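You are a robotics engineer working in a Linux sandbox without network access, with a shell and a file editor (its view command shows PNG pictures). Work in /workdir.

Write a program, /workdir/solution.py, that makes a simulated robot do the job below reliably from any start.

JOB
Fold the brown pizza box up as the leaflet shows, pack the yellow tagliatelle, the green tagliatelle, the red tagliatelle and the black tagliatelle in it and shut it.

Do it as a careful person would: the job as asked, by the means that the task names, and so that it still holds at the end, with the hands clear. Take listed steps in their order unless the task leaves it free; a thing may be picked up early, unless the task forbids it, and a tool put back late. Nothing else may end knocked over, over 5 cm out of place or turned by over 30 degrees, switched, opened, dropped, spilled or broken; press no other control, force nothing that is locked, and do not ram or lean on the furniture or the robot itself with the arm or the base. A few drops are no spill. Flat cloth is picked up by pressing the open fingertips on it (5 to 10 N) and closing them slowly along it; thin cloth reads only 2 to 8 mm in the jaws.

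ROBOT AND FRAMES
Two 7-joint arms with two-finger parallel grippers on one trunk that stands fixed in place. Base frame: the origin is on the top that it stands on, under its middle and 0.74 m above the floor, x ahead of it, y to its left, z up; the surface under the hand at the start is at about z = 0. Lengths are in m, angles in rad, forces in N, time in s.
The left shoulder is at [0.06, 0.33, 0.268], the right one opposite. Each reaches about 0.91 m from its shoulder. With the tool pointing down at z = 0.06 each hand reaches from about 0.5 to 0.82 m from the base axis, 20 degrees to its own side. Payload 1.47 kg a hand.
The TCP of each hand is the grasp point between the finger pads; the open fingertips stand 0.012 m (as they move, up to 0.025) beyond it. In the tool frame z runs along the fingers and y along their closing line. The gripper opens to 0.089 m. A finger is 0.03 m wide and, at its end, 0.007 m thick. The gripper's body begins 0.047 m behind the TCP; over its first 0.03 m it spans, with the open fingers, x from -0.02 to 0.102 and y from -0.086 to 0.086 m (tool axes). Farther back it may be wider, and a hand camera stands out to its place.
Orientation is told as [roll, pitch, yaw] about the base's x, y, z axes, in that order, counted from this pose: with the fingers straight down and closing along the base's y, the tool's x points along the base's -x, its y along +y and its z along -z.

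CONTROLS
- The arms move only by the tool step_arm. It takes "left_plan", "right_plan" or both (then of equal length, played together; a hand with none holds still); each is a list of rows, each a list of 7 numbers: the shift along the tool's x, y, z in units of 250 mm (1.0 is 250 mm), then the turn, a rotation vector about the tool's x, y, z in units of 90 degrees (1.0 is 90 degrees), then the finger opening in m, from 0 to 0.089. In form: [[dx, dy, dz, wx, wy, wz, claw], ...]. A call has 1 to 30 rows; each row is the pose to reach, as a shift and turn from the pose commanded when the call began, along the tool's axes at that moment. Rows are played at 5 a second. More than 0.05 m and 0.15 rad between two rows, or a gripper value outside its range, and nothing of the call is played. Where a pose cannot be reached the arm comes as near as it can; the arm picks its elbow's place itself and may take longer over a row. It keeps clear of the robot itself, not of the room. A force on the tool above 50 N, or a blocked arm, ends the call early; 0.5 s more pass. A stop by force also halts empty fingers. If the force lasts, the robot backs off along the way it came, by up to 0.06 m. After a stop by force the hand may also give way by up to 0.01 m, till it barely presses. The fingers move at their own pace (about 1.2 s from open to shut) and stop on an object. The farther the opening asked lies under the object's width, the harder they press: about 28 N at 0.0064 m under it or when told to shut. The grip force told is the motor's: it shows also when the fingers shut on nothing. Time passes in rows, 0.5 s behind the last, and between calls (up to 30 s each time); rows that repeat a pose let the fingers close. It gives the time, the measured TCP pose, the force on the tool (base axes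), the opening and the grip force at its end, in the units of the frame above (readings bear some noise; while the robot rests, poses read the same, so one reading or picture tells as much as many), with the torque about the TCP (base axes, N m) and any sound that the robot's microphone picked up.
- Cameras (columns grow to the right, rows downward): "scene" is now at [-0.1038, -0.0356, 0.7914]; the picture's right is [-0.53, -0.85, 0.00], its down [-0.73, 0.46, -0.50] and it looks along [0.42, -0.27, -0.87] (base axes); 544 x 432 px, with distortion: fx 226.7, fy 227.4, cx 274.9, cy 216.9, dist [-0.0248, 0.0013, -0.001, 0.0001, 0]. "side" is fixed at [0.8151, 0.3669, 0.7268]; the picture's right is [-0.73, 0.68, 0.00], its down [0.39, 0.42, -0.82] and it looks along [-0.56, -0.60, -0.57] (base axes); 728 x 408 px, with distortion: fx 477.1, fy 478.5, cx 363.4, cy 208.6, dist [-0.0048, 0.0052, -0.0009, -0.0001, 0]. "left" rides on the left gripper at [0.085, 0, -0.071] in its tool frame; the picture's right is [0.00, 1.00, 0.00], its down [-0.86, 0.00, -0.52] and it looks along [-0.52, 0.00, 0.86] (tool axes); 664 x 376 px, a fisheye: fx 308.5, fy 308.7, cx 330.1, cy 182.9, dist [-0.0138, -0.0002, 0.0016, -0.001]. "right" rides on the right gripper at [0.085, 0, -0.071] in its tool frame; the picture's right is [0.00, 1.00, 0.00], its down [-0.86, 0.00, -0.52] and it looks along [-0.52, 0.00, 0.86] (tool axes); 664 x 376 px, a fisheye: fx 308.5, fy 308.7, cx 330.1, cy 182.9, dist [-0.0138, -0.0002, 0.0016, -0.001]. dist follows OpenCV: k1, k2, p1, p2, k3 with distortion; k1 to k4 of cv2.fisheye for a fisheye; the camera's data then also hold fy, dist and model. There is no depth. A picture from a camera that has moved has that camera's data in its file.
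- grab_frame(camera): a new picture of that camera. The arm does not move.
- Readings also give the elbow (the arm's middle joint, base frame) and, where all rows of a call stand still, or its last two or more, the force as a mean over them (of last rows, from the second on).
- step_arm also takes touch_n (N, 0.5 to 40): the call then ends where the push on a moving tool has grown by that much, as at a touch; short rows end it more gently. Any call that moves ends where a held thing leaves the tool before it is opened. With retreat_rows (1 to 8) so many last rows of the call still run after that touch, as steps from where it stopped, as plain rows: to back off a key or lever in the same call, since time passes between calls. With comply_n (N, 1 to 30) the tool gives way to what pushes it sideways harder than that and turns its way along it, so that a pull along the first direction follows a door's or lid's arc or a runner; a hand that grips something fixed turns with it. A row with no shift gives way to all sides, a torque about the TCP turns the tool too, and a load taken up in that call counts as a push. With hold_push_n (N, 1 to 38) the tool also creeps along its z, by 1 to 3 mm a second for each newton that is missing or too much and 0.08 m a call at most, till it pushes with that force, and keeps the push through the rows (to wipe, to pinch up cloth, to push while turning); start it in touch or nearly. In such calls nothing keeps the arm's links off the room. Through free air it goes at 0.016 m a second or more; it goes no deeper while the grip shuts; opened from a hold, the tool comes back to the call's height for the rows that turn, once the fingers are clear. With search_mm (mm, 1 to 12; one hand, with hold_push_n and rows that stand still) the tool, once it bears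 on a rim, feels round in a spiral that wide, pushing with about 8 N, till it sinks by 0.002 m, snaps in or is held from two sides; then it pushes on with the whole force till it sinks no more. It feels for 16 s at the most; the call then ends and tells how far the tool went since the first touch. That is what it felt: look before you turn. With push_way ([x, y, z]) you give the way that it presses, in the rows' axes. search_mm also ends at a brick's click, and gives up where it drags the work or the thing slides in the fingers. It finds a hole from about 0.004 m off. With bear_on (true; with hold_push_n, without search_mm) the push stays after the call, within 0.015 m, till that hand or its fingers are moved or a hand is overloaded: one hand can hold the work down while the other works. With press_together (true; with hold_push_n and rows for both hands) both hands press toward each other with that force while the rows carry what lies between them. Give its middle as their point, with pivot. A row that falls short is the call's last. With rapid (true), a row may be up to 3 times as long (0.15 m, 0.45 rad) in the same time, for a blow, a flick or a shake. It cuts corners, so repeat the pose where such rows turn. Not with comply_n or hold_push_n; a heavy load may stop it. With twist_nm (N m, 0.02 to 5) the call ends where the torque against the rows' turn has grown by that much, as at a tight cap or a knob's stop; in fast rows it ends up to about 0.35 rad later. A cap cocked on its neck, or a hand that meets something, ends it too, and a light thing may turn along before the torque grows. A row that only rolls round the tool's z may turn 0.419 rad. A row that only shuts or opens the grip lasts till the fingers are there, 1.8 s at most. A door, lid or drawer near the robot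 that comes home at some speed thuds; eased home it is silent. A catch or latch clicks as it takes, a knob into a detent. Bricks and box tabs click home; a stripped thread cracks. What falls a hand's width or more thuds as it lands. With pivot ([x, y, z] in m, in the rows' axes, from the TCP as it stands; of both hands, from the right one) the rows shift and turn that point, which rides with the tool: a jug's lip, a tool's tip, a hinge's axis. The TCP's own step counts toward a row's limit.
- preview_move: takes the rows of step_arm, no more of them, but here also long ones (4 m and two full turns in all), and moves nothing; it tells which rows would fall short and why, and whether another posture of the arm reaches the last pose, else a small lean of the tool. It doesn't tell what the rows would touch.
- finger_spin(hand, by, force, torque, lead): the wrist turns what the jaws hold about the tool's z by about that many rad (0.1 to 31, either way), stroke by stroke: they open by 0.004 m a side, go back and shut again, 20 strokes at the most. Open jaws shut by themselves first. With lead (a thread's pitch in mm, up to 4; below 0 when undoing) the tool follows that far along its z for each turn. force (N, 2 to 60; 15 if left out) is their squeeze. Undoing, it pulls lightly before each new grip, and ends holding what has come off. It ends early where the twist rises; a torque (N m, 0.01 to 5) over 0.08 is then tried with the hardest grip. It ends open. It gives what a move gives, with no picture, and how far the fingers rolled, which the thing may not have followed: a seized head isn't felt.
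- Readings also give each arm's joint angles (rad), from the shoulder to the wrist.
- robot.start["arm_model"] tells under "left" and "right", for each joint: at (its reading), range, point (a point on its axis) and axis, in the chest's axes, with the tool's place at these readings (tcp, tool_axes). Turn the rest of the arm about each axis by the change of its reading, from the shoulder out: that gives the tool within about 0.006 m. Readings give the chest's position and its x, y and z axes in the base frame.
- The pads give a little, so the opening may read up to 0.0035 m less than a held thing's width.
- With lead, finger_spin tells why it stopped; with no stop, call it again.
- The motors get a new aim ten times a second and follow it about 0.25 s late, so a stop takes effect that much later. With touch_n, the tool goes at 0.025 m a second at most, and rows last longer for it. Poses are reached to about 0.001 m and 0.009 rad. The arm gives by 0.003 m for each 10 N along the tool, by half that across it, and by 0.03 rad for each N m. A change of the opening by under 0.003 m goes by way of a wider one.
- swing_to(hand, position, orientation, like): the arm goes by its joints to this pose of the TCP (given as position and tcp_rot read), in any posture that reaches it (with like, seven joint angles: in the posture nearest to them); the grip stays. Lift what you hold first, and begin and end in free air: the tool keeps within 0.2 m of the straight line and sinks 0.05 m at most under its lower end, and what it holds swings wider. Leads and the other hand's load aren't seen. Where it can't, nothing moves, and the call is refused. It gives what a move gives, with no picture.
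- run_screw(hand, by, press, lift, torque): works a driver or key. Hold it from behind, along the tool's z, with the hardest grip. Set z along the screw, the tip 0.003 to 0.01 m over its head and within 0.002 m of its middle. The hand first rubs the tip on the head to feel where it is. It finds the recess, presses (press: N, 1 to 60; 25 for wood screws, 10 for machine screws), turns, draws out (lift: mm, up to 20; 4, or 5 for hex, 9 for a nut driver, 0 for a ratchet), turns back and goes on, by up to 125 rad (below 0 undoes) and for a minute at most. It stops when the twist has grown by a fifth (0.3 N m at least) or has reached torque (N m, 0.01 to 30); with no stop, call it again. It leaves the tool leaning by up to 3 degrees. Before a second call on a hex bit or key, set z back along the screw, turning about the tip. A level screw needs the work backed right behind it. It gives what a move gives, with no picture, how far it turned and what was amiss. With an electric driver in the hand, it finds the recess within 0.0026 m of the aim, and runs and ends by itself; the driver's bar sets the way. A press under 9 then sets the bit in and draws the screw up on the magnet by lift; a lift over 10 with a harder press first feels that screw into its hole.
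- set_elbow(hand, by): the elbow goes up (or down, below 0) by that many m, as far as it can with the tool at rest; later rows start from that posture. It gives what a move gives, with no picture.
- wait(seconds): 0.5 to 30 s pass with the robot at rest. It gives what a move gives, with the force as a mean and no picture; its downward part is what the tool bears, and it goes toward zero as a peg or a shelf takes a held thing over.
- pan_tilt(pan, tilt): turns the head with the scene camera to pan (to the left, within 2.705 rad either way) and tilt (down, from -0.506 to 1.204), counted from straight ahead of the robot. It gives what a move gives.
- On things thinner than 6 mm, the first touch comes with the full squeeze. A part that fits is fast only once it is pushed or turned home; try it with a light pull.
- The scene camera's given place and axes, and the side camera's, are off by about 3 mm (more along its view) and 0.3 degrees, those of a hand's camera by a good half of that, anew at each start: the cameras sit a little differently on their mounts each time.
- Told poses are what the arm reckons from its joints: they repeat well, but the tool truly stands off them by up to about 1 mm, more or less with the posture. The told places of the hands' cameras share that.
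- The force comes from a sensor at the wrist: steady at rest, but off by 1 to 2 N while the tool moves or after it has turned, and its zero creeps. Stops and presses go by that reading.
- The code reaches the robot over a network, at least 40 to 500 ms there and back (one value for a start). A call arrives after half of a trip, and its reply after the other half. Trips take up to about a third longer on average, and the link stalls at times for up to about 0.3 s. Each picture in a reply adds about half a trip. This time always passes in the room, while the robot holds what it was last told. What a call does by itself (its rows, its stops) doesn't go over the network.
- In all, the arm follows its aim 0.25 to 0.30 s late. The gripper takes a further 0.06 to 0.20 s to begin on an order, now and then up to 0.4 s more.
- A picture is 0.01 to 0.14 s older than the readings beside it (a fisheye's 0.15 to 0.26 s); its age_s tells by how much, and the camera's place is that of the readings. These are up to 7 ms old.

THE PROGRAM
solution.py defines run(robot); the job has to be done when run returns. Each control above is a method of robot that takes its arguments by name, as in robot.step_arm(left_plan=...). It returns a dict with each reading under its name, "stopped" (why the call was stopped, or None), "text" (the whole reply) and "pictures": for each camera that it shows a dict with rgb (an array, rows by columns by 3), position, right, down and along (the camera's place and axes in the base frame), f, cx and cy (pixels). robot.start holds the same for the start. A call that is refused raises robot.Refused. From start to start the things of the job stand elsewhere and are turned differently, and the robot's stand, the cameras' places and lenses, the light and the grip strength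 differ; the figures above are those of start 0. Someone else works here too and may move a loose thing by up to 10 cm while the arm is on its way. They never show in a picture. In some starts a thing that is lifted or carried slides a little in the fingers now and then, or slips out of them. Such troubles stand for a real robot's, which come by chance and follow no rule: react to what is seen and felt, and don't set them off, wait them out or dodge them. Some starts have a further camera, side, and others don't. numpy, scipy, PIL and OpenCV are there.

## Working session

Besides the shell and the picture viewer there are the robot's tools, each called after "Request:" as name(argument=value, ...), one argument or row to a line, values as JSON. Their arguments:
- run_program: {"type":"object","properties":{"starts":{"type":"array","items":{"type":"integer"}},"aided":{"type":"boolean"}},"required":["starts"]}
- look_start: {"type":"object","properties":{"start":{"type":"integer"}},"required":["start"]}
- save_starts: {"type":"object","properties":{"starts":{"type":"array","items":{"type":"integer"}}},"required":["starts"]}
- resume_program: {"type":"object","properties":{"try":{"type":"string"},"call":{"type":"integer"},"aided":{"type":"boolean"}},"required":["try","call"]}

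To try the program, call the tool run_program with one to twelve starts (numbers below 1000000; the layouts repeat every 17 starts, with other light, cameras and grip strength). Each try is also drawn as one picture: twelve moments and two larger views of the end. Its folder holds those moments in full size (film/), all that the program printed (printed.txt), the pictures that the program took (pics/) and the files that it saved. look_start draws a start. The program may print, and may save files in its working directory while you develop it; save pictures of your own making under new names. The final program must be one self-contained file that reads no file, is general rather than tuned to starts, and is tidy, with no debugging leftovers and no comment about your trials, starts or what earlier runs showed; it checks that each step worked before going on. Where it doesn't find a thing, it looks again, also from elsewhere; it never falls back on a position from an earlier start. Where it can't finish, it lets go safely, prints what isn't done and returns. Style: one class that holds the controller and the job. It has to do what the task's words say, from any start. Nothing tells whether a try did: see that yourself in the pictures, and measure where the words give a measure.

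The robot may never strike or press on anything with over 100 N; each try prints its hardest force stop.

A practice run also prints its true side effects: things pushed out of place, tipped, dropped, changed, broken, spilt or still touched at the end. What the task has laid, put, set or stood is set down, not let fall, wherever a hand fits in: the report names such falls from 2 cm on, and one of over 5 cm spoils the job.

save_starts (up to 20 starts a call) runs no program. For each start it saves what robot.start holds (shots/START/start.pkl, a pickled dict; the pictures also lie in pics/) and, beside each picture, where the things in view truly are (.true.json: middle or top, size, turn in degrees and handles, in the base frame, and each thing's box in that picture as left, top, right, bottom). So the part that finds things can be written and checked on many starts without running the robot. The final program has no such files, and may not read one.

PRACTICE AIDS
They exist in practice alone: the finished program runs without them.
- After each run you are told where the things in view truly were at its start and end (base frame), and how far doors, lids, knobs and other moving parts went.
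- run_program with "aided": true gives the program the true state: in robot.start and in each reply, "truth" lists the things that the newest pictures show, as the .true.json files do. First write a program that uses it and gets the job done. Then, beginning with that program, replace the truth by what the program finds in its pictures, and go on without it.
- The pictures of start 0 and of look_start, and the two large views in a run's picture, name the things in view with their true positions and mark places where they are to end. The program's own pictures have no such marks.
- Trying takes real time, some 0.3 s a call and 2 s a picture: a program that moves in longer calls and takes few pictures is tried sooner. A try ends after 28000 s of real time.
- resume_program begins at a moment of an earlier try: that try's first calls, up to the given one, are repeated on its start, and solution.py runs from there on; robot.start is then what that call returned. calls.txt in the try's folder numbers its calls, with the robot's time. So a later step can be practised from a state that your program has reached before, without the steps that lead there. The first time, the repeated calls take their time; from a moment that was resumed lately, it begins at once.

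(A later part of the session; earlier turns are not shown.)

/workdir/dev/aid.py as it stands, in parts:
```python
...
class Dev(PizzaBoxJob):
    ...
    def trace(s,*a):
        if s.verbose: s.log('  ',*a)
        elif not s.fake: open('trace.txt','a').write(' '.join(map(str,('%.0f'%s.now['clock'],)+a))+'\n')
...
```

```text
truly, at the start (base frame, m): brown pizza box middle [0.11, -0.165, 0.002], turned 2.0 degrees; yellow tagliatelle middle [0.391, -0.491, 0.014], turned 91.0 degrees; brown pizza box inside top [0.11, -0.163, 0.003], turned 2.0 degrees; green tagliatelle middle [0.557, -0.528, 0.014], turned 1.0 degrees; red tagliatelle middle [0.14, -0.466, 0.026], turned 175.0 degrees; black tagliatelle middle [0.147, -0.554, 0.026], turned -145.0 degrees; leaflet middle [0.51, -0.165, 0.133], turned -94.0 degrees; brown pizza box right back ear middle [0.224, -0.038, 0.002], turned to 0.0 degrees (shut 90.0, open 0.0); pasta board middle [0.093, -0.514, 0.006], turned -85.0 degrees; brown pizza box right side middle [0.228, -0.161, 0.002], turned to 0.0 degrees (shut 90.0, open 0.0); brown pizza box right lid wing middle [0.21, 0.083, 0.002], turned to 0.0 degrees (shut 90.0, open 0.0); brown pizza box right front ear middle [0.232, -0.283, 0.002], turned to -0.0 degrees (shut 90.0, open 0.0); brown pizza box back wall middle [0.106, -0.041, 0.002], turned to -0.0 degrees (shut 90.0, open 0.0); crumb tray middle [0.37, -0.62, 0.01], turned -3.0 degrees; brown pizza box lid middle [0.102, 0.077, 0.002], turned to 0.0 degrees (shut 90.0, open 0.0)
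truly, at the end (base frame, m): brown pizza box middle [0.291, -0.165, 0.002], turned -11.0 degrees; yellow tagliatelle middle [0.331, -0.137, 0.017], turned 30.0 degrees; brown pizza box inside top [0.291, -0.163, 0.003], turned -11.0 degrees; green tagliatelle middle [0.256, -0.119, 0.017], turned -28.0 degrees; red tagliatelle middle [0.32, -0.205, 0.017], turned -35.0 degrees; black tagliatelle middle [0.147, -0.554, 0.026], turned -145.0 degrees; brown pizza box wall top middle [0.273, -0.257, 0.055], turned to 79.8 degrees (shut 90.0, open 0.0); brown pizza box right side middle [0.381, -0.182, 0.028], turned to 88.8 degrees (shut 90.0, open 0.0); brown pizza box right front ear middle [0.335, -0.268, 0.029], turned to 89.6 degrees (shut 90.0, open 0.0); brown pizza box inner wall middle [0.274, -0.253, 0.03], turned to 99.3 degrees (shut 90.0, open 0.0); brown pizza box front wall middle [0.273, -0.26, 0.028], turned to 89.6 degrees (shut 90.0, open 0.0); pasta board middle [0.093, -0.514, 0.006], turned -85.0 degrees; brown pizza box left front ear middle [0.212, -0.245, 0.029], turned to 89.6 degrees (shut 90.0, open 0.0); brown pizza box right back ear middle [0.37, -0.081, 0.029], turned to 82.8 degrees (shut 90.0, open 0.0); brown pizza box left side middle [0.2, -0.148, 0.028], turned to 88.8 degrees (shut 90.0, open 0.0); leaflet middle [0.522, -0.166, 0.133], turned -95.0 degrees
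truly, parts that move: brown pizza box right back ear turns from 90 (shut) to 0 (open) degrees: 0 at the start, -20.4 to 156.8 on the way, 82.8 at the end; brown pizza box right side turns from 90 (shut) to 0 (open) degrees: 0 at the start, 0 to 145.1 on the way, 88.8 at the end; brown pizza box right lid wing turns from 90 (shut) to 0 (open) degrees: 0 at the start, -0.3 to 153.5 on the way, 90.7 at the end; brown pizza box right front ear turns from 90 (shut) to 0 (open) degrees: -0 at the start, -20.1 to 159.3 on the way, 89.6 at the end; brown pizza box back wall turns from 90 (shut) to 0 (open) degrees: -0 at the start, -0.4 to 28.8 on the way, 28.8 at the end; brown pizza box lid turns from 90 (shut) to 0 (open) degrees: 0 at the start, -8.7 to 0.3 on the way, -1.9 at the end; brown pizza box front wall turns from 90 (shut) to 0 (open) degrees: -0 at the start, -0.2 to 90.5 on the way, 89.6 at the end; brown pizza box lid flap turns from 90 (shut) to 0 (open) degrees: 0 at the start, 0 to 112.2 on the way, 64.9 at the end
de   ERR [-3.6  0.5  0.1] 
102 SWING right None [-0.208 -0.     0.207 -0.004 -0.011  0.008  0.006] [0.3 0.  0.2]
162 SWING left None [ 0.617  0.007 -0.616 -0.004 -0.024  0.005  0.022] [-1.5  1.7 -0.4]
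225 STOP left  ['other arm; short by 0.003 m and 0.0 rad)']
225 HITCH the left arm was stopped
244  look 14 inspect    
435  look 24 after    BAD LLW 12/1
446  look 25 inspect    
458 LEAFLET [ 0.03  0.   -0.04]
500  look 28 inspect    
552  look 31 inspect    
595  look 33 after    BAD LLW 13/1
605  look 34 inspect    
658  look 37 inspect    
714  look 40 before slide    BAD LLW 27/0
723  look 41 moved    BAD LLW 63/0
774  look 44 before back wall    BAD LF 77/65
797 STOP left  ['s posture; short by 0.0 m and 0.052 rad)']
800  look 45 after BW=29 LBE=84 LLW=92   BAD LF 80/65 LLW 107/92
810 nest error yellow [-2.  5.  0.]
846 SWING right stopped (right hand): the held thing left the tool; the commanded pose is now the measured one [-0.115  0.155  0.053 -0.118  0.092  0.038 -0.197] [ 0.4 -0.1 -0.4]
846 HITCH it slipped out of the fingers
846 nest error green [ 8. -4.  0.]
863  look 49 before put    BAD RLW 100/91
870  look 50 packed    BAD RLW 100/91
886  look 51 before put    BAD RLW 100/91
894  look 52 packed    BAD RLW 100/91
900 nest error black [189. 350.  -9.]
900 HITCH it is not where it was
900  look 53 packed    BAD RLW 100/91
900 nest error black [189. 349.  -9.]
907 NEST NOT FOUND black
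907 HITCH it is not where it was
907  look 54 packed    BAD RLW 100/91
907 nest error black [ 0. -8.  0.]
911 nest error black [189. 341.  -9.]
911 HITCH it is not where it was
911  look 55 packed    BAD RLW 100/91
911 nest error black [-1. -8.  0.]
914 nest error black [191. 346.  -9.]
914 HITCH it is not where it was
914  look 56 packed    BAD RLW 100/91
914 nest error black [-1. -5.  0.]
917 nest error black [189. 346.  -9.]
917 HITCH it is not where it was
917  look 57 packed    BAD RLW 100/91
917 nest error black [ 0. -8.  0.]
920 nest error black [193. 348.  -9.]
920 HITCH it is not where it was
920  look 58 packed    BAD RLW 100/91
920 nest error black [ 0. -8.  0.]
923 nest error black [193. 348.  -9.]
923 HITCH it is not where it was
923  look 59 packed    BAD L -10/-2 RLW 100/91
923 nest error black [ 0. -8.  0.]
926 nest error black [194. 348.  -9.]
926 HITCH it is not where it was
926  look 60 packed    BAD L -12/-2 RLW 100/91
926 nest error black [ 0. -8.  0.]
Not finished: could not pack the black tagliatelle.
real 1632 sim 926
rms [1.168 1.245 0.149]

start 39: the program ran to its end; ended at 1292 s after 668 calls; force stops 6, the hardest at 54 N; side effects: none; picture: runs/048_start39/film.png
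truly, at the start (base frame, m): brown pizza box middle [0.167, -0.132, 0.002], turned -3.0 degrees; yellow tagliatelle middle [0.384, -0.415, 0.014], turned 77.0 degrees; brown pizza box inside top [0.167, -0.13, 0.003], turned -3.0 degrees; green tagliatelle middle [0.505, -0.682, 0.014], turned 15.0 degrees; red tagliatelle middle [0.173, -0.475, 0.026], turned -178.0 degrees; black tagliatelle middle [0.192, -0.561, 0.026], turned -138.0 degrees; leaflet middle [0.431, -0.055, 0.133], turned -92.0 degrees; pasta board middle [0.134, -0.529, 0.006], turned -78.0 degrees; brown pizza box right back ear middle [0.291, -0.016, 0.002], turned to 0.0 degrees (shut 90.0, open 0.0); brown pizza box right lid wing middle [0.288, 0.107, 0.002], turned to 0.0 degrees (shut 90.0, open 0.0); brown pizza box right side middle [0.285, -0.138, 0.002], turned to 0.0 degrees (shut 90.0, open 0.0); brown pizza box back wall middle [0.174, -0.009, 0.002], turned to -0.0 degrees (shut 90.0, open 0.0); crumb tray middle [0.37, -0.62, 0.01], turned -3.0 degrees; brown pizza box lid middle [0.18, 0.109, 0.002], turned to 0.0 degrees (shut 90.0, open 0.0); brown pizza box right front ear middle [0.279, -0.261, 0.002], turned to -0.0 degrees (shut 90.0, open 0.0)
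truly, at the end (base frame, m): brown pizza box middle [0.261, -0.238, 0.002], turned 4.0 degrees; yellow tagliatelle middle [0.297, -0.199, 0.017], turned 107.0 degrees; brown pizza box inside top [0.261, -0.237, 0.003], turned 4.0 degrees; green tagliatelle middle [0.217, -0.203, 0.017], turned 104.0 degrees; red tagliatelle middle [0.3, -0.272, 0.017], turned -88.0 degrees; black tagliatelle middle [0.222, -0.278, 0.017], turned 12.0 degrees; brown pizza box wall top middle [0.268, -0.332, 0.055], turned to 79.4 degrees (shut 90.0, open 0.0); brown pizza box inner wall middle [0.268, -0.328, 0.03], turned to 99.7 degrees (shut 90.0, open 0.0); brown pizza box left side middle [0.169, -0.245, 0.028], turned to 89.3 degrees (shut 90.0, open 0.0); brown pizza box left front ear middle [0.206, -0.336, 0.028], turned to 89.6 degrees (shut 90.0, open 0.0); brown pizza box front wall middle [0.268, -0.335, 0.028], turned to 89.5 degrees (shut 90.0, open 0.0); brown pizza box right side middle [0.352, -0.232, 0.028], turned to 89.5 degrees (shut 90.0, open 0.0); brown pizza box left back ear middle [0.192, -0.148, 0.028], turned to 85.7 degrees (shut 90.0, open 0.0); brown pizza box right back ear middle [0.316, -0.138, 0.028], turned to 84.4 degrees (shut 90.0, open 0.0); brown pizza box back wall middle [0.252, -0.119, 0.014], turned to 27.2 degrees (shut 90.0, open 0.0); brown pizza box right front ear middle [0.387, -0.334, 0.028], turned to -67.9 degrees (shut 90.0, open 0.0)
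truly, parts that move: brown pizza box right back ear turns from 90 (shut) to 0 (open) degrees: 0 at the start, -24 to 158 on the way, 84.4 at the end; brown pizza box right lid wing turns from 90 (shut) to 0 (open) degrees: 0 at the start, 0 to 153.1 on the way, 88.2 at the end; brown pizza box right side turns from 90 (shut) to 0 (open) degrees: 0 at the start, 0 to 146.4 on the way, 89.5 at the end; brown pizza box back wall turns from 90 (shut) to 0 (open) degrees: -0 at the start, -0.2 to 27.2 on the way, 27.2 at the end; brown pizza box lid turns from 90 (shut) to 0 (open) degrees: 0 at the start, -2.7 to 0.2 on the way, -2.1 at the end; brown pizza box right front ear turns from 90 (shut) to 0 (open) degrees: -0 at the start, -69.1 to 0.5 on the way, -67.9 at the end; brown pizza box inner wall turns from 90 (shut) to 0 (open) degrees: -0 at the start, -0 to 123.4 on the way, 99.7 at the end; brown pizza box lid flap turns from 90 (shut) to 0 (open) degrees: 0 at the start, 0 to 113.2 on the way, 65.5 at the end
7 before left lid wing    BAD RS 80/90 RFE -16/-68
906  look 38 after LLW=92   BAD RS 80/90 RFE -16/-68
925  look 39 before slide    BAD RS 81/90 RFE -16/-68 LLW 112/92
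940 LEAFLET [0.02 0.   0.08]
940  look 40 moved    BAD RS 81/90 RFE -16/-68 LLW 109/92
962  look 41 before right lid wing   ERR [-3.5  0.6 -0.5] BAD LF 88/66 RS 81/90 RFE -16/-68
1001  look 42 after RLW=91  ERR [-4.6  0.3 -0.8] BAD LF 87/66 RS 81/90 RFE -16/-68
1012  look 43 before back wall    BAD LF 101/66 RFE -16/-68
1026 STOP left stopped in : the held thing left the tool; the commanded pose is now the  []
1043  look 44 after    BAD LF 92/66 RFE -16/-68
1059  look 45 inspect    BAD RFE -16/-68
1072  look 46 before back wall    BAD RFE -16/-68
1103  look 47 after RBE=85   BAD BW 23/-0 RFE -16/-68
1118  look 48 before slide BW=26   BAD RFE -16/-68
1133  look 49 moved    BAD LF 85/66 RFE -16/-68 RLW 100/88
1158  look 50 before put    BAD LF 86/66 RFE -16/-68 RLW 152/88
1168  look 51 packed    BAD LF 86/66 RFE -16/-68 RLW 148/88
1190 SWING right None [-0.176  0.004  0.174 -0.001  0.006  0.002 -0.008] [ 0.   0.4 -0.4]
1192  look 52 before put    BAD LF 86/66 RFE -16/-68 RLW 148/88
1202  look 53 packed    BAD LF 87/66 RFE -16/-68 RLW 148/88
1223  look 54 before put    BAD LF 84/66 RFE -16/-68 RLW 148/88
1234  look 55 packed    BAD LF 84/66 RFE -16/-68 RLW 148/88
1260  look 56 before put    BAD LF 85/66 RFE -16/-68 RLW 148/88
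1271  look 57 packed    BAD LF 85/66 RFE -16/-68 RLW 148/88
1271 nest error black [300. 126.   9.]
1271 HITCH no hand gets at it
1271  look 58 packed    BAD LF 78/66 RFE -16/-68 RLW 148/88
1271 nest error black [296. 128.   9.]
1271 HITCH no hand gets at it
1271  look 59 packed    BAD LF 78/66 RFE -16/-68 RLW 148/88
1271 nest error black [300. 126.   9.]
1271 HITCH no hand gets at it
1271  look 60 packed    BAD LF 78/66 RFE -16/-68 RLW 148/88
1271 nest error black [300. 126.   9.]
1271 HITCH no hand gets at it
1271  look 61 packed    BAD LF 79/66 RFE -16/-68 RLW 148/88
1271 nest error black [300. 126.   9.]
1271 HITCH no hand gets at it
1271  look 62 packed    BAD LF 79/66 RFE -16/-68 RLW 148/88
1271 nest error black [296. 128.   9.]
1271 HITCH no hand gets at it
1271  look 63 packed    BAD LF 80/66 RFE -16/-68 RLW 148/88
1271 nest error black [296. 128.   9.]
1271 HITCH no hand gets at it
1271  look 64 packed    BAD RFE -16/-68 RLW 148/88
1271 nest error black [300. 126.   9.]
Not finished: could not pack the black tagliatelle.
real 2070 sim 1271
rms [1.707 0.886 0.252]

start 40: the program ran to its end; ended at 797 s after 559 calls; force stops 4, the hardest at 64 N; side effects: none; picture: runs/048_start40/film.png
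truly, at the start (base frame, m): brown pizza box middle [0.188, 0.134, 0.002], turned 9.0 degrees; yellow tagliatelle middle [0.432, -0.129, 0.014], turned 86.0 degrees; brown pizza box inside top [0.188, 0.135, 0.003], turned 9.0 degrees; green tagliatelle middle [0.567, -0.309, 0.014], turned 40.0 degrees; red tagliatelle middle [0.222, -0.136, 0.026], turned 169.0 degrees; black tagliatelle middle [0.221, -0.224, 0.026], turned -151.0 degrees; leaflet middle [0.489, 0.166, 0.133], turned -82.0 degrees; brown pizza box right front ear middle [0.324, 0.032, 0.002], turned to -0.0 degrees (shut 90.0, open 0.0); crumb tray middle [0.37, -0.32, 0.01], turned -3.0 degrees; brown pizza box right side middle [0.304, 0.153, 0.002], turned to 0.0 degrees (shut 90.0, open 0.0); brown pizza box wall top middle [0.213, -0.018, 0.002], turned to -0.0 degrees (shut 90.0, open 0.0); brown pizza box inner wall middle [0.218, -0.047, 0.002], turned to -0.0 degrees (shut 90.0, open 0.0); brown pizza box front wall middle [0.208, 0.012, 0.002], turned to -0.0 degrees (shut 90.0, open 0.0); pasta board middle [0.171, -0.179, 0.006], turned -91.0 degrees; brown pizza box right back ear middle [0.284, 0.274, 0.002], turned to 0.0 degrees (shut 90.0, open 0.0)
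truly, at the end (base frame, m): brown pizza box middle [0.257, 0.408, 0.002], turned 172.0 degrees; yellow tagliatelle middle [0.432, -0.129, 0.014], turned 86.0 degrees; brown pizza box inside top [0.257, 0.406, 0.003], turned 172.0 degrees; green tagliatelle middle [0.567, -0.309, 0.014], turned 40.0 degrees; red tagliatelle middle [0.222, -0.136, 0.026], turned 169.0 degrees; black tagliatelle middle [0.221, -0.224, 0.026], turned -151.0 degrees; brown pizza box inner wall middle [0.271, 0.51, 0.056], turned to 71.5 degrees (shut 90.0, open 0.0); brown pizza box wall top middle [0.275, 0.535, 0.047], turned to 42.4 degrees (shut 90.0, open 0.0); brown pizza box left front ear middle [0.334, 0.494, 0.03], turned to 84.9 degrees (shut 90.0, open 0.0); brown pizza box front wall middle [0.273, 0.52, 0.023], turned to 52.1 degrees (shut 90.0, open 0.0); brown pizza box left back ear middle [0.307, 0.301, 0.03], turned to 79.2 degrees (shut 90.0, open 0.0); brown pizza box right front ear middle [0.207, 0.512, 0.03], turned to 84.6 degrees (shut 90.0, open 0.0); brown pizza box lid middle [0.224, 0.169, 0.002], turned to -0.0 degrees (shut 90.0, open 0.0); brown pizza box right back ear middle [0.177, 0.314, 0.03], turned to 67.7 degrees (shut 90.0, open 0.0); brown pizza box back wall middle [0.24, 0.286, 0.002], turned to 0.0 degrees (shut 90.0, open 0.0); brown pizza box left lid wing middle [0.33, 0.15, 0.002], turned to 1.2 degrees (shut 90.0, open 0.0)
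truly, parts that move: brown pizza box right front ear turns from 90 (shut) to 0 (open) degrees: -0 at the start, -25 to 156.4 on the way, 84.6 at the end; brown pizza box right side turns from 90 (shut) to 0 (open) degrees: 0 at the start, 0 to 146.8 on the way, 86.4 at the end; brown pizza box wall top turns from 90 (shut) to 0 (open) degrees: -0 at the start, -0 to 91.8 on the way, 42.4 at the end; brown pizza box inner wall turns from 90 (shut) to 0 (open) degrees: -0 at the start, -0 to 122 on the way, 71.5 at the end; brown pizza box front wall turns from 90 (shut) to 0 (open) degrees: -0 at the start, -0.1 to 90.6 on the way, 52.1 at the end; brown pizza box right back ear turns from 90 (shut) to 0 (open) degrees: 0 at the start, -25.3 to 161.6 on the way, 67.7 at the end; brown pizza box back wall turns from 90 (shut) to 0 (open) degrees: -0 at the start, -0.4 to 1 on the way, 0 at the end; brown pizza box right lid wing turns from 90 (shut) to 0 (open) degrees: 0 at the start, 0 to 0.1 on the way, 0 at the end
 right stopped in ): the held thing left the tool; the commanded pose is now the []
535 STOP right stopped in ): the held thing left the tool; the commanded pose is now the []
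536 STOP right stopped in ): the held thing left the tool; the commanded pose is now the []
538 STOP right stopped in ): the held thing left the tool; the commanded pose is now the []
539 STOP right stopped in ): the held thing left the tool; the commanded pose is now the []
540 STOP right stopped in ): the held thing left the tool; the commanded pose is now the []
541 STOP right stopped in ): the held thing left the tool; the commanded pose is now the []
542 STOP right stopped in ): the held thing left the tool; the commanded pose is now the []
543 STOP right stopped in ): the held thing left the tool; the commanded pose is now the []
544 STOP right stopped in ): the held thing left the tool; the commanded pose is now the []
545 STOP right stopped in ): the held thing left the tool; the commanded pose is now the []
546 STOP right stopped in ): the held thing left the tool; the commanded pose is now the []
552 STOP right stopped in ): the held thing left the tool; the commanded pose is now the []
556 HITCH the front wall's tabs did not click home
565  look 28 inspect FW=52 WT=43 RS=86 RFE=85 RBE=67 LS=87 LFE=85 moved [  8.2 -30.1  -2.9]  BAD WT 34/43 IW 82/72 RFE 118/85 LFE 118/85
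576  look 29 before slide    BAD IW 81/72 RFE 114/85 LFE 114/85
578 STOP left stopped in : the force on the tool passed its limit at 50 N (the readings []
578 HITCH the left arm was stopped
585  look 30 inspect    BAD WT 31/43 IW 80/72 RFE 118/85 LFE 118/85
595  look 31 before slide    BAD RS 111/86 RFE 118/85 LFE 118/85
608  look 32 moved    BAD RFE 130/84 LFE 126/85
615  look 33 before slide    BAD RFE 134/84 LFE 134/85
625 STOP left stopped in ): the force on the tool passed its limit at 64 N (the reading []
625 HITCH the left arm was stopped
634  look 34 inspect FW=50 moved [28.8 45.  74.7]  
654  look 36 moved    BAD FW 60/50
706 STOP left stopped in : the force on the tool passed its limit at 51 N (the readings []
706 HITCH the left arm was stopped
725  look 38 inspect FW=52 WT=49 IW=66 RFE=85 LFE=85   BAD WT 37/49
782 STOP left stopped in : the held thing left the tool; the commanded pose is now the  []
785 HITCH the front wall's tabs did not click home
796  look 40 inspect FW=52 WT=42 IW=72 RS=86 RFE=85 LFE=85   
Not finished: could not fold the inner wall.
real 1508 sim 796
rms [1.062 1.194 0.15 ]

start 42: the program ran to its end; ended at 1481 s after 1044 calls; force stops 1, the hardest at 50 N; side effects: none; picture: runs/048_start42/film.png
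truly, at the start (base frame, m): brown pizza box middle [0.137, -0.142, 0.002], turned -2.0 degrees; yellow tagliatelle middle [0.383, -0.482, 0.014], turned 65.0 degrees; brown pizza box inside top [0.137, -0.14, 0.003], turned -2.0 degrees; green tagliatelle middle [0.509, -0.612, 0.014], turned 36.0 degrees; red tagliatelle middle [0.211, -0.48, 0.026], turned 164.0 degrees; black tagliatelle middle [0.202, -0.567, 0.026], turned -156.0 degrees; leaflet middle [0.41, -0.141, 0.133], turned -83.0 degrees; brown pizza box right back ear middle [0.26, -0.024, 0.002], turned to 0.0 degrees (shut 90.0, open 0.0); brown pizza box right side middle [0.255, -0.147, 0.002], turned to 0.0 degrees (shut 90.0, open 0.0); brown pizza box right lid wing middle [0.255, 0.098, 0.002], turned to 0.0 degrees (shut 90.0, open 0.0); brown pizza box back wall middle [0.142, -0.019, 0.002], turned to -0.0 degrees (shut 90.0, open 0.0); pasta board middle [0.157, -0.518, 0.006], turned -96.0 degrees; brown pizza box right front ear middle [0.25, -0.269, 0.002], turned to -0.0 degrees (shut 90.0, open 0.0); brown pizza box lid middle [0.147, 0.099, 0.002], turned to 0.0 degrees (shut 90.0, open 0.0); brown pizza box front wall middle [0.132, -0.265, 0.002], turned to -0.0 degrees (shut 90.0, open 0.0); crumb tray middle [0.37, -0.62, 0.01], turned -3.0 degrees
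truly, at the end (base frame, m): brown pizza box middle [0.251, 0.164, 0.002], turned -69.0 degrees; yellow tagliatelle middle [0.305, 0.14, 0.017], turned 97.0 degrees; brown pizza box inside top [0.253, 0.165, 0.003], turned -69.0 degrees; green tagliatelle middle [0.275, 0.213, 0.017], turned 126.0 degrees; red tagliatelle middle [0.231, 0.116, 0.017], turned -74.0 degrees; black tagliatelle middle [0.2, 0.193, 0.017], turned -129.0 degrees; brown pizza box right lid wing middle [0.507, 0.169, 0.034], turned to 90.0 degrees (shut 90.0, open 0.0); brown pizza box lid middle [0.469, 0.248, 0.014], turned to -36.2 degrees (shut 90.0, open 0.0); brown pizza box left lid wing middle [0.444, 0.332, 0.034], turned to 89.5 degrees (shut 90.0, open 0.0); leaflet middle [0.42, -0.146, 0.133], turned -83.0 degrees; brown pizza box lid flap middle [0.565, 0.285, 0.02], turned to 64.8 degrees (shut 90.0, open 0.0); brown pizza box back wall middle [0.363, 0.207, 0.014], turned to 28.3 degrees (shut 90.0, open 0.0); brown pizza box right back ear middle [0.363, 0.14, 0.029], turned to 83.8 degrees (shut 90.0, open 0.0); brown pizza box left back ear middle [0.318, 0.257, 0.028], turned to 84.8 degrees (shut 90.0, open 0.0); brown pizza box right side middle [0.284, 0.078, 0.028], turned to 88.6 degrees (shut 90.0, open 0.0); brown pizza box left side middle [0.218, 0.25, 0.028], turned to 89.2 degrees (shut 90.0, open 0.0)
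truly, parts that move: brown pizza box right back ear turns from 90 (shut) to 0 (open) degrees: 0 at the start, -18.1 to 163.5 on the way, 83.8 at the end; brown pizza box right side turns from 90 (shut) to 0 (open) degrees: 0 at the start, 0 to 144.2 on the way, 88.6 at the end; brown pizza box right lid wing turns from 90 (shut) to 0 (open) degrees: 0 at the start, 0 to 152.6 on the way, 90 at the end; brown pizza box back wall turns from 90 (shut) to 0 (open) degrees: -0 at the start, -0.2 to 53.5 on the way, 28.3 at the end; brown pizza box right front ear turns from 90 (shut) to 0 (open) degrees: -0 at the start, -17.8 to 154.4 on the way, 89.6 at the end; brown pizza box lid turns from 90 (shut) to 0 (open) degrees: 0 at the start, -43.3 to 0.4 on the way, -36.2 at the end; brown pizza box front wall turns from 90 (shut) to 0 (open) degrees: -0 at the start, -0.1 to 90.6 on the way, 89.6 at the end; brown pizza box lid flap turns from 90 (shut) to 0 (open) degrees: 0 at the start, 0 to 113.1 on the way, 64.8 at the end
acked    BAD RFE 173/90 LFE 126/90
955  look 59 before put    BAD RFE 173/90 LFE 126/90
962  look 60 packed    BAD RFE 173/90 LFE 126/90
983  look 61 before put    BAD RFE 173/90 LFE 126/90
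990  look 62 packed    BAD RFE 173/90 LFE 126/90
1000  look 63 before lid    BAD RFE 173/90 LFE 126/90
1030 SWING left None [-0.24  -0.001  0.242  0.003 -0.006 -0.004  0.   ] [1.  0.9 0.1]
1042  look 64 after  moved [-16.6  -8.5   0.5]  BAD BW 21/29 L -25/-37 LF 86/65 RFE 173/90 LFE 126/90
1056  look 65 inspect    BAD BW 8/29 L -9/-37 RFE 173/90 LFE 126/90
1070  look 66 before lid    BAD BW 10/29 L -15/-37 LF 101/65 RFE 173/90 LFE 126/90
1114  look 67 after BW=28 L=-36 moved [-21.7 -10.8  -0.1]  BAD BW 18/28 L -22/-36 LF 86/65 RFE 173/90 LFE 126/90
1128  look 68 inspect    BAD L -27/-36 RFE 173/90 LFE 126/90
1139  look 69 before lid    BAD L -27/-36 RFE 173/90 LFE 126/90
1185  look 70 after    BAD BW 12/28 L -14/-36 LF 86/65 RFE 173/90 LFE 126/90
1191 SWING left stopped (left hand): the arm was blocked (forearm on something outside); the commanded pose is now the measured one [ 0.151  0.165 -0.322 -0.001 -0.132 -0.282 -0.019] [0.4 0.7 0.1]
1203  look 71 inspect    BAD BW 19/28 L -25/-36 RFE 173/90 LFE 126/90
1212  look 72 before lid    BAD BW 20/28 L -27/-36 RFE 173/90 LFE 126/90
1258  look 73 after RBE=84 moved [110.   43.9   2. ] ERR [ -3.1 118.6   1.9] BAD BW -7/28 L -8/-36 LF 86/65 RFE 173/90 LFE 126/90
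1268  look 74 inspect  moved [-110.7  -44.    -1.9]  BAD BW 20/28 L -27/-36 RFE 173/90 LFE 126/90
1279  look 75 before lid    BAD LF 76/65 RFE 173/90 LFE 126/90
1304 SWING right None [-0.532  0.008  0.527  0.     0.006 -0.004 -0.006] [0.3 0.5 0.1]
1327  look 76 after BW=28 L=-36   BAD BW 20/28 L -25/-36 LF 86/65 RFE 173/90 LFE 126/90
1340  look 77 inspect    BAD L -27/-36 RFE 173/90 LFE 126/90
1352  look 78 before lid    BAD LF 75/65 RFE 173/90 LFE 126/90
1398  look 79 after BW=28 L=-36 moved [-20.   -8.   -0.4]  BAD BW 19/28 L -23/-36 LF 86/65 RFE 173/90 LFE 126/90
1400 SWING right None [-0.218  0.027  0.2    0.001  0.033 -0.007 -0.027] [ 0.  -0.8 -0.8]
1414  look 80 inspect    BAD BW 7/28 L -9/-36 LF 74/65 RFE 173/90 LFE 126/90
1425  look 81 before lid    BAD BW 14/28 L -19/-36 RFE 173/90 LFE 126/90
1472  look 82 after RBE=84   BAD BW 13/28 L -17/-36 LF 86/65 RFE 173/90 LFE 126/90
1481 LEAFLET [ 0.02  0.   -0.04]
1481  look 83 inspect    BAD BW 18/28 L -24/-36 RFE 173/90 LFE 126/90
Not finished: could not fold the lid.
real 2507 sim 1481
rms [ 1.82  12.972  0.325]

start 48: the program ran to its end; ended at 943 s after 695 calls; force stops 1, the hardest at 57 N; side effects: tasting leaflet on the floor; picture: runs/048_start48/film.png
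truly, at the start (base frame, m): brown pizza box middle [0.061, 0.166, 0.002], turned -6.0 degrees; yellow tagliatelle middle [0.545, -0.12, 0.014], turned 92.0 degrees; brown pizza box inside top [0.061, 0.168, 0.003], turned -6.0 degrees; green tagliatelle middle [0.536, -0.273, 0.014], turned 26.0 degrees; red tagliatelle middle [0.191, -0.137, 0.026], turned 173.0 degrees; black tagliatelle middle [0.196, -0.225, 0.026], turned -147.0 degrees; crumb tray middle [0.37, -0.32, 0.01], turned -3.0 degrees; leaflet middle [0.48, 0.202, 0.133], turned -88.0 degrees; brown pizza box right side middle [0.179, 0.154, 0.002], turned to 0.0 degrees (shut 90.0, open 0.0); brown pizza box right front ear middle [0.166, 0.032, 0.002], turned to -0.0 degrees (shut 90.0, open 0.0); pasta board middle [0.144, -0.183, 0.006], turned -87.0 degrees; brown pizza box right back ear middle [0.19, 0.276, 0.002], turned to 0.0 degrees (shut 90.0, open 0.0); brown pizza box front wall middle [0.049, 0.043, 0.002], turned to -0.0 degrees (shut 90.0, open 0.0)
truly, at the end (base frame, m): brown pizza box middle [0.38, -0.112, 0.002], turned -11.0 degrees; yellow tagliatelle middle [0.426, -0.08, 0.017], turned 92.0 degrees; brown pizza box inside top [0.381, -0.11, 0.003], turned -11.0 degrees; green tagliatelle middle [0.352, -0.067, 0.017], turned 56.0 degrees; red tagliatelle middle [0.413, -0.152, 0.017], turned 122.0 degrees; black tagliatelle middle [0.335, -0.14, 0.017], turned -116.0 degrees; brown pizza box wall top middle [0.362, -0.204, 0.055], turned to 76.5 degrees (shut 90.0, open 0.0); brown pizza box lid middle [0.422, 0.102, 0.072], turned to 30.7 degrees (shut 90.0, open 0.0); brown pizza box right lid wing middle [0.505, 0.074, 0.09], turned to 90.8 degrees (shut 90.0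, open 0.0); brown pizza box back wall middle [0.404, 0.009, 0.006], turned to 10.6 degrees (shut 90.0, open 0.0); brown pizza box right back ear middle [0.462, -0.027, 0.029], turned to 79.2 degrees (shut 90.0, open 0.0); brown pizza box left lid wing middle [0.334, 0.107, 0.09], turned to 88.8 degrees (shut 90.0, open 0.0); brown pizza box inner wall middle [0.363, -0.2, 0.03], turned to 102.5 degrees (shut 90.0, open 0.0); brown pizza box front wall middle [0.362, -0.207, 0.028], turned to 89.6 degrees (shut 90.0, open 0.0); brown pizza box left back ear middle [0.337, -0.005, 0.029], turned to 84.0 degrees (shut 90.0, open 0.0); brown pizza box left front ear middle [0.301, -0.192, 0.029], turned to 89.6 degrees (shut 90.0, open 0.0)
truly, parts that move: brown pizza box right side turns from 90 (shut) to 0 (open) degrees: 0 at the start, 0 to 145.4 on the way, 88.6 at the end; brown pizza box right front ear turns from 90 (shut) to 0 (open) degrees: -0 at the start, -21.2 to 161.6 on the way, 89.6 at the end; brown pizza box right back ear turns from 90 (shut) to 0 (open) degrees: 0 at the start, -22.5 to 155.3 on the way, 79.2 at the end; brown pizza box front wall turns from 90 (shut) to 0 (open) degrees: -0 at the start, -0.1 to 90.7 on the way, 89.6 at the end; brown pizza box left side turns from 90 (shut) to 0 (open) degrees: -0 at the start, -0.2 to 149.3 on the way, 88.6 at the end; brown pizza box left front ear turns from 90 (shut) to 0 (open) degrees: -0 at the start, -38.5 to 155.7 on the way, 89.6 at the end; brown pizza box left back ear turns from 90 (shut) to 0 (open) degrees: 0 at the start, -38.5 to 157.7 on the way, 84 at the end; brown pizza box wall top turns from 90 (shut) to 0 (open) degrees: -0 at the start, -0.5 to 80.5 on the way, 76.5 at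 the end
3/90
467  look 24 after RLW=91   BAD RFE 122/90 LFE 163/90
478  look 25 before slide    BAD RFE 122/90 LFE 163/90
488  look 26 moved RS=90   BAD RFE 122/90 LFE 163/90
496  look 27 before left lid wing    BAD RFE 122/90 LFE 163/90
528  look 28 after LLW=92   BAD RFE 122/90 LFE 163/90
535  look 29 before back wall    BAD RFE 122/90 LFE 163/90
558  look 30 after IW=102 LBE=84 LLW=89   BAD BW 24/-0 L 9/41 RFE 122/90 LFE 163/90
575  look 31 before put BW=15   BAD L 14/41 RFE 122/90 LFE 163/90
582  look 32 packed    BAD L 18/41 RFE 122/90 LFE 163/90
594  look 33 before put    BAD L 21/41 RFE 122/90 LFE 163/90
603  look 34 packed    BAD L 21/41 RFE 122/90 LFE 163/90
603 nest error green [ 5. -2.  0.]
621 HITCH it slipped out of the fingers
621  look 35 packed    BAD L 23/41 RFE 122/90 LFE 163/90
639  look 36 before put L=20   BAD RFE 122/90 LFE 163/90
645  look 37 packed    BAD RFE 122/90 LFE 163/90
659  look 38 before put    BAD RFE 122/90 LFE 163/90
668  look 39 packed    BAD RFE 122/90 RLW 105/91 LFE 163/90
679  look 40 before lid    BAD RFE 122/90 LFE 163/90
722  look 41 after L=22 RBE=79 LBE=84   BAD L 11/22 LF 86/64 RFE 122/90 LFE 163/90
749  look 42 inspect LF=63   BAD RFE 122/90 LFE 163/90
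758  look 43 before lid    BAD RFE 122/90 LFE 163/90
798  look 44 after RBE=79 moved [13.2 69.4  0.6] ERR [ 0.4 71.7  0.7] BAD BW 50/11 L 3/28 LF 86/63 RFE 122/90 LFE 163/90
808  look 45 inspect LF=67 moved [ -8.3 -48.9  -1.1] ERR [ 1.4 22.1 -0.4] BAD BW 54/11 L -12/28 LF 218/67 RFE 122/90 RLW 138/91 LFE 163/90 LBE 53/84 LLW 107/89
819  look 46 before lid   ERR [ 1.7 18.5 -0.9] BAD BW 56/11 L -22/28 LF 223/67 RFE 122/90 RBE 54/79 RLW 128/91 LFE 163/90 LBE 53/84 LLW 111/89
826 HITCH the holding hand found nothing to press on
836  look 47 inspect  moved [ -5.1 -28.7  -0.4]  BAD BW 52/11 L -19/28 LF 81/66 RFE 122/90 RBE 58/79 RLW 128/91 LFE 163/90 LLW 97/89
846  look 48 before lid    BAD BW 48/11 L -18/28 LF 83/66 RFE 122/90 RBE 50/79 RLW 101/91 LFE 163/90 LBE 45/84 LLW 97/89
884  look 49 after RBE=79   BAD BW 26/10 L 6/29 LF 86/66 RFE 122/90 RBE 50/79 RLW 101/91 LFE 163/90 LBE 45/84 LLW 97/89
892  look 50 inspect LF=61   BAD BW 24/10 L 6/29 LF 83/61 RFE 122/90 LFE 163/90
901  look 51 before lid    BAD BW 20/10 L 17/29 RFE 122/90 LFE 163/90 LLW 79/89
943  look 52 after RBE=79 LBE=84 moved [ 30.3 155.5  -1.4] ERR [  3.8 155.1  -1.5] BAD BW 84/11 L 94/31 LF 86/61 RFE 122/90 LFE 163/90 LLW 79/89
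The box is folded, packed and shut.
real 1688 sim 943
rms [ 1.626 23.887  0.369]

start 49: the program ran to its end; ended at 698 s after 521 calls; force stops 0; side effects: none; picture: runs/048_start49/film.png
truly, at the start (base frame, m): brown pizza box middle [0.199, -0.126, 0.002], turned -23.0 degrees; yellow tagliatelle middle [0.466, -0.539, 0.014], turned 92.0 degrees; brown pizza box inside top [0.2, -0.124, 0.003], turned -23.0 degrees; green tagliatelle middle [0.548, -0.529, 0.014], turned 12.0 degrees; red tagliatelle middle [0.251, -0.437, 0.026], turned 173.0 degrees; black tagliatelle middle [0.255, -0.525, 0.026], turned -147.0 degrees; leaflet middle [0.512, -0.179, 0.133], turned -92.0 degrees; brown pizza box right back ear middle [0.355, -0.059, 0.002], turned to 0.0 degrees (shut 90.0, open 0.0); brown pizza box right lid wing middle [0.394, 0.057, 0.002], turned to 0.0 degrees (shut 90.0, open 0.0); brown pizza box back wall middle [0.247, -0.012, 0.002], turned to -0.0 degrees (shut 90.0, open 0.0); brown pizza box right side middle [0.308, -0.172, 0.002], turned to 0.0 degrees (shut 90.0, open 0.0); brown pizza box lid middle [0.293, 0.096, 0.002], turned to 0.0 degrees (shut 90.0, open 0.0); brown pizza box lid flap middle [0.338, 0.201, 0.002], turned to 0.0 degrees (shut 90.0, open 0.0); brown pizza box left back ear middle [0.138, 0.033, 0.002], turned to 0.0 degrees (shut 90.0, open 0.0); brown pizza box left lid wing middle [0.195, 0.142, 0.002], turned to 0.0 degrees (shut 90.0, open 0.0); pasta board middle [0.203, -0.483, 0.006], turned -87.0 degrees
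truly, at the end (base frame, m): brown pizza box middle [0.328, 0.125, 0.002], turned -46.0 degrees; yellow tagliatelle middle [0.387, 0.122, 0.017], turned -118.0 degrees; brown pizza box inside top [0.329, 0.126, 0.003], turned -46.0 degrees; green tagliatelle middle [0.329, 0.175, 0.017], turned 98.0 degrees; red tagliatelle middle [0.331, 0.066, 0.017], turned -66.0 degrees; black tagliatelle middle [0.255, -0.525, 0.026], turned -147.0 degrees; pasta board middle [0.203, -0.483, 0.006], turned -87.0 degrees; crumb tray middle [0.37, -0.62, 0.01], turned -3.0 degrees; brown pizza box left lid wing middle [0.424, 0.338, 0.088], turned to 93.1 degrees (shut 90.0, open 0.0); brown pizza box lid flap middle [0.544, 0.336, 0.136], turned to 64.9 degrees (shut 90.0, open 0.0); brown pizza box lid middle [0.489, 0.282, 0.068], turned to 7.9 degrees (shut 90.0, open 0.0); brown pizza box right lid wing middle [0.545, 0.214, 0.088], turned to 88.1 degrees (shut 90.0, open 0.0); brown pizza box left back ear middle [0.354, 0.238, 0.029], turned to 82.4 degrees (shut 90.0, open 0.0); brown pizza box back wall middle [0.415, 0.21, 0.012], turned to 22.4 degrees (shut 90.0, open 0.0); brown pizza box left side middle [0.264, 0.191, 0.028], turned to 88.8 degrees (shut 90.0, open 0.0); brown pizza box right back ear middle [0.442, 0.148, 0.029], turned to 80.8 degrees (shut 90.0, open 0.0)
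truly, parts that move: brown pizza box right back ear turns from 90 (shut) to 0 (open) degrees: 0 at the start, -31.5 to 158.3 on the way, 80.8 at the end; brown pizza box right lid wing turns from 90 (shut) to 0 (open) degrees: 0 at the start, 0 to 149.2 on the way, 88.1 at the end; brown pizza box back wall turns from 90 (shut) to 0 (open) degrees: -0 at the start, -0.4 to 22.4 on the way, 22.4 at the end; brown pizza box right side turns from 90 (shut) to 0 (open) degrees: 0 at the start, -0.1 to 147.7 on the way, 88.8 at the end; brown pizza box lid turns from 90 (shut) to 0 (open) degrees: 0 at the start, -0.2 to 12.8 on the way, 7.9 at the end; brown pizza box lid flap turns from 90 (shut) to 0 (open) degrees: 0 at the start, 0 to 112.1 on the way, 64.9 at the end; brown pizza box left back ear turns from 90 (shut) to 0 (open) degrees: 0 at the start, -23.1 to 160.8 on the way, 82.4 at the end; brown pizza box left lid wing turns from 90 (shut) to 0 (open) degrees: 0 at the start, 0 to 157.5 on the way, 93.1 at the end
56  look 2 after LS=86 LFE=-8 LBE=-8   BAD LFE 36/-8
214  look 13 before slide   ERR [ 4.9 -0.2  0.7] 
224  look 14 moved RS=87  ERR [ 3.9 -0.5  0.5] 
278 STOP right stopped in ): the held thing left the tool; the commanded pose is now the []
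305 HITCH the front wall's tabs did not click home
323  look 18 inspect FW=52 WT=40 IW=71 RFE=85 LFE=84   BAD RFE 114/85 LFE 51/84
335  look 19 before inner wall    BAD WT 48/40 LFE 58/84
380  look 20 after    BAD LFE 58/90
392  look 21 before lid flap    BAD LFE 58/90
422  look 22 after LF=65   BAD LFE 58/90
428  look 23 before right lid wing    BAD LFE 58/90
458  look 24 after RLW=88   BAD LFE 58/90
472  look 25 before slide    BAD LFE 58/90
481  look 26 moved    BAD LFE 58/90
492  look 27 before left lid wing    BAD LFE 58/90
521  look 28 after LLW=93   BAD LFE 58/90
541  look 29 before slide    BAD RLW 80/88 LFE 58/90
550  look 30 moved    BAD LFE 58/90
559  look 31 before back wall    BAD LF 34/65 LFE 58/90
583  look 32 after WT=79 BW=22 RBE=81 RLW=88   BAD LF 34/65 LFE 58/90
596 nest error yellow [5. 0. 0.]
612  look 33 before put    BAD LFE 58/90
619  look 34 packed    BAD LFE 58/90
641  look 35 before put L=8   BAD LFE 58/90
648  look 36 packed    BAD LFE 58/90
666  look 37 before put    BAD LF 73/65 LFE 58/90
674  look 38 packed    BAD RBE 107/81 LFE 58/90
681 nest error black [-327. -171.  -12.]
681 HITCH it is not where it was
681  look 39 packed    BAD LFE 58/90
683 nest error black [-326. -171.  -12.]
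683 HITCH it is not where it was
683  look 40 packed    BAD LFE 58/90
686 nest error black [-326. -171.  -12.]
686 HITCH it is not where it was
686  look 41 packed    BAD LFE 58/90
688 nest error black [-324. -169.  -12.]
688 HITCH it is not where it was
688  look 42 packed    BAD LF 73/65 LFE 58/90
690 nest error black [-326. -171.  -12.]
690 HITCH it is not where it was
690  look 43 packed    BAD LF 73/65 LFE 58/90
692 nest error black [-325. -169.  -12.]
692 HITCH it is not where it was
692  look 44 packed    BAD LFE 58/90
695 nest error black [-325. -171.  -12.]
695 HITCH it is not where it was
695  look 45 packed    BAD LFE 58/90
697 nest error black [-326. -170.  -12.]
697 HITCH it is not where it was
697  look 46 packed    BAD LFE 58/90
Not finished: could not pack the black tagliatelle.
real 1336 sim 697
rms [1.283 1.41  0.222]
```

```bash
cd /workdir; cat /tmp/dry34.txt; cat > dev/tr.sh <<'E'
#!/bin/bash
# merged log of a run: dev/tr.sh run from to [grep -v pattern]
cat /workdir/runs/$1/printed.txt /workdir/runs/$1/trace.txt 2>/dev/null | grep -E '^[0-9]+ ' | sort -s -n -k1,1 | awk -v a=${2:-0} -v b=${3:-99999} '$1>=a && $1<=b' | grep -v -E "candidate|leaflet [0-9]{1,3} |nest error|floor |press |lookout|${4:-zzzz}" | cut -c1-${W:-150}
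E
chmod +x dev/tr.sh; dev/tr.sh 048_start48 0 580 "here|bent|before"; ls runs/048_start48/film
```

```text
3: drags 3 slides 7 noroute 9 hitch 1 | 2.44 2.75 0.69 0.6 0.5 0.72 1.64 2.25 1.7 0.42 1.32 | Not finished: there is no room to work on the box. real 635 sim 407 
4: drags 1 slides 0 noroute 32 hitch 8 | | Not finished: could not fold the right side and the left side. real 385 sim 48 
14 support 299148.12752256455 328458.59639581817
14 nest yellow [ 0.546 -0.12   0.   ] 3.1903706 [ 333. 3051. 2949. 1006.    0.    0. 1738. 2395.]
14 nest green [ 0.536 -0.271  0.   ] 4.8764253 [   0. 2920. 2695. 1047. 2624. 2846. 2645. 2295.]
14 nest red [ 0.193 -0.136  0.012] 3.7755942 [1023.    0.    0. 1214. 2609. 2871. 2308. 2508.]
14 nest black [ 0.196 -0.223  0.012] 3.1180189 [  91.    0.  126.  981. 2134. 2475. 2100. 2304.]
14  look 0 survey    
33 LEAFLET [0.18 0.16 0.16]
33 STEP right side 1.21 right 21 [-0.114 -0.038  0.031]
33 leaflet 5819 [0.18 0.16 0.16]
62  look 2 after RS=85 RFE=-7 RBE=-9   
81 slide 0.56 right 1 [0.38  0.07  4.976] 3
93 LEAFLET [0.1  0.23 0.  ]
93  look 4 moved RFE=-3  ERR [3.8 1.3 0. ] BAD RBE 12/-9
93 leaflet 5622 [0.1  0.23 0.  ]
106 STEP left side 0.85 left 57 [ 0.055 -0.063  0.03 ]
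135 leaflet 1015 [-0.04 -0.04  0.48]
135  look 6 after LS=88 LFE=-17 LBE=-17   
145 STEP right back ear 0.57 left 2 [-0.055 -0.06   0.027]
145 leaflet 2451 [ 0.01 -0.2   0.04]
159 leaflet 1975 [-0.01 -0.2   0.28]
159  look 8 after RS=76 RBE=79   
165 STEP left front ear 0.6 right 2 [0.062 0.004 0.031]
165 leaflet 1877 [ 0.01 -0.2   0.04]
178 leaflet 1919 [ 0.01 -0.2   0.04]
178  look 10 after LS=79 LFE=80   
186 STEP right front ear 0.63 right 1 [0.    0.06  0.027]
186 leaflet 1228 [-0.06 -0.14  0.88]
200  look 12 after RS=84 RFE=83   
209 STEP left back ear 0.85 right 6 [ 0.062 -0.004  0.031]
224  look 14 after LS=88 LBE=84   
233 STEP inner wall 1.41 right 0 [0.02  0.072 0.027]
233 leaflet 2087 [-0.06 -0.18  0.56]
252   roll FW=63 WT=15 IW=83 RFE=85 LS=84 LFE=85 F [-0. -2.  3.]
255   roll FW=79 WT=8 RS=82 RFE=88 LFE=88 F [ 1. -4.  2.]
261   roll FW=90 WT=36 IW=117 RS=86 RFE=90 LS=86 LFE=90 F [-0.  6. 11.]
269 pinch 0.0108 [ 1.  -1.9 -1.3]
274   NO CLICK WT=70 IW=110 RS=88 LS=88 F [ -6. -18.  41.]
281 HITCH the front wall's tabs did not click home
292  look 16 inspect FW=52 WT=39 IW=72 RS=86 RFE=84 LFE=86 moved [-5.3  0.5 -3.9]  BAD WT 68/39 IW 51/72 RFE 114/84 LFE 114/86
292 leaflet 2837 [ 0.01 -0.2   0.  ]
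302 STEP inner wall 1.52 right 0 [-0.02   0.072  0.027]
302 leaflet 1924 [-0.05 -0.16  0.68]
318   roll  F [-0. -0. -0.]
320   roll FW=87 WT=42 IW=58 RFE=89 LS=86 LFE=89 F [ 3. -3.  1.]
323 STOP right stopped in d): the force on the tool passed its limit at 57 N (the readin []
323 HITCH the right arm was stopped
337  look 18 inspect FW=52 WT=39 IW=71 RFE=84 LFE=84 moved [ 1.8 25.7  0.3]  BAD WT 68/39 IW 49/71 RFE 118/84 LFE 162/84
337 leaflet 2552 [ 0.08 -0.28  0.6 ]
346 STEP inner wall 1.45 right 0 [0.    0.072 0.027]
346 leaflet 1992 [-0.06 -0.16  0.56]
363   roll RS=84 F [-0.  0. -0.]
366   roll FW=84 IW=61 RFE=89 LS=84 LFE=89 F [ 1. -3. -1.]
371   roll FW=90 WT=59 IW=120 RS=88 LS=88 F [ -0. -10.  10.]
378 pinch 0.0096 [ 0.4 -1.6 -1.4]
385   click WT=80 IW=100 F [ -6. -18.  38.]
391  look 20 after    BAD RFE 122/90 LFE 163/90
391 leaflet 1820 [-0.06 -0.15  0.56]
401 STEP lid flap 0.59 left 33 [0.    0.166 0.03 ]
430  look 22 after LF=66   BAD RFE 122/90 LFE 163/90
437 STEP right lid wing 1.35 left 33 [-0.06   0.248  0.029]
437 leaflet 2579 [-0.02 -0.23 -0.12]
467  look 24 after RLW=91   BAD RFE 122/90 LFE 163/90
467 leaflet 2644 [ 0.   -0.18  0.12]
478 slide 0.24 right 1 [  0.38   -0.1   -11.891] 1
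478 leaflet 1452 [ 0.08 -0.12  0.52]
488  look 26 moved RS=90   BAD RFE 122/90 LFE 163/90
488 leaflet 2106 [ 0.02 -0.16  0.4 ]
496 STEP left lid wing 1.1 right 33 [0.03  0.262 0.029]
496 leaflet 1821 [ 0.01 -0.2   0.04]
528  look 28 after LLW=92   BAD RFE 122/90 LFE 163/90
528 leaflet 1677 [-0.02 -0.21  0.2 ]
535 STEP back wall 0.8 left 3 [ 0.073 -0.102  0.084]
535 leaflet 1860 [-0.05 -0.15  0.68]
554   lifted WT=78 L=41 LF=64 RFE=91 LBE=87 LLW=90 F 
558  look 30 after IW=102 LBE=84 LLW=89   BAD BW 24/-0 L 9/41 RFE 122/90 LFE 163/90
558 leaflet 2100 [ 0.   -0.17  0.48]
564 pick yellow 0.51 right 0.3
564 nest yellow [ 0.546 -0.119  0.   ] 0.7777274 [2722.]
570 grasp 0.0547 15.8 [ 0.4 -0.4  0.4]
575 leaflet 1541 [ 0.  -0.1  0. ]
579 put 0.57 over -0.2 [0. 0. 1.] 0.0547
00_0s.png
01_106s.png
02_178s.png
03_337s.png
04_437s.png
05_535s.png
06_603s.png
07_716s.png
08_758s.png
09_819s.png
10_884s.png
11_943s.png
```

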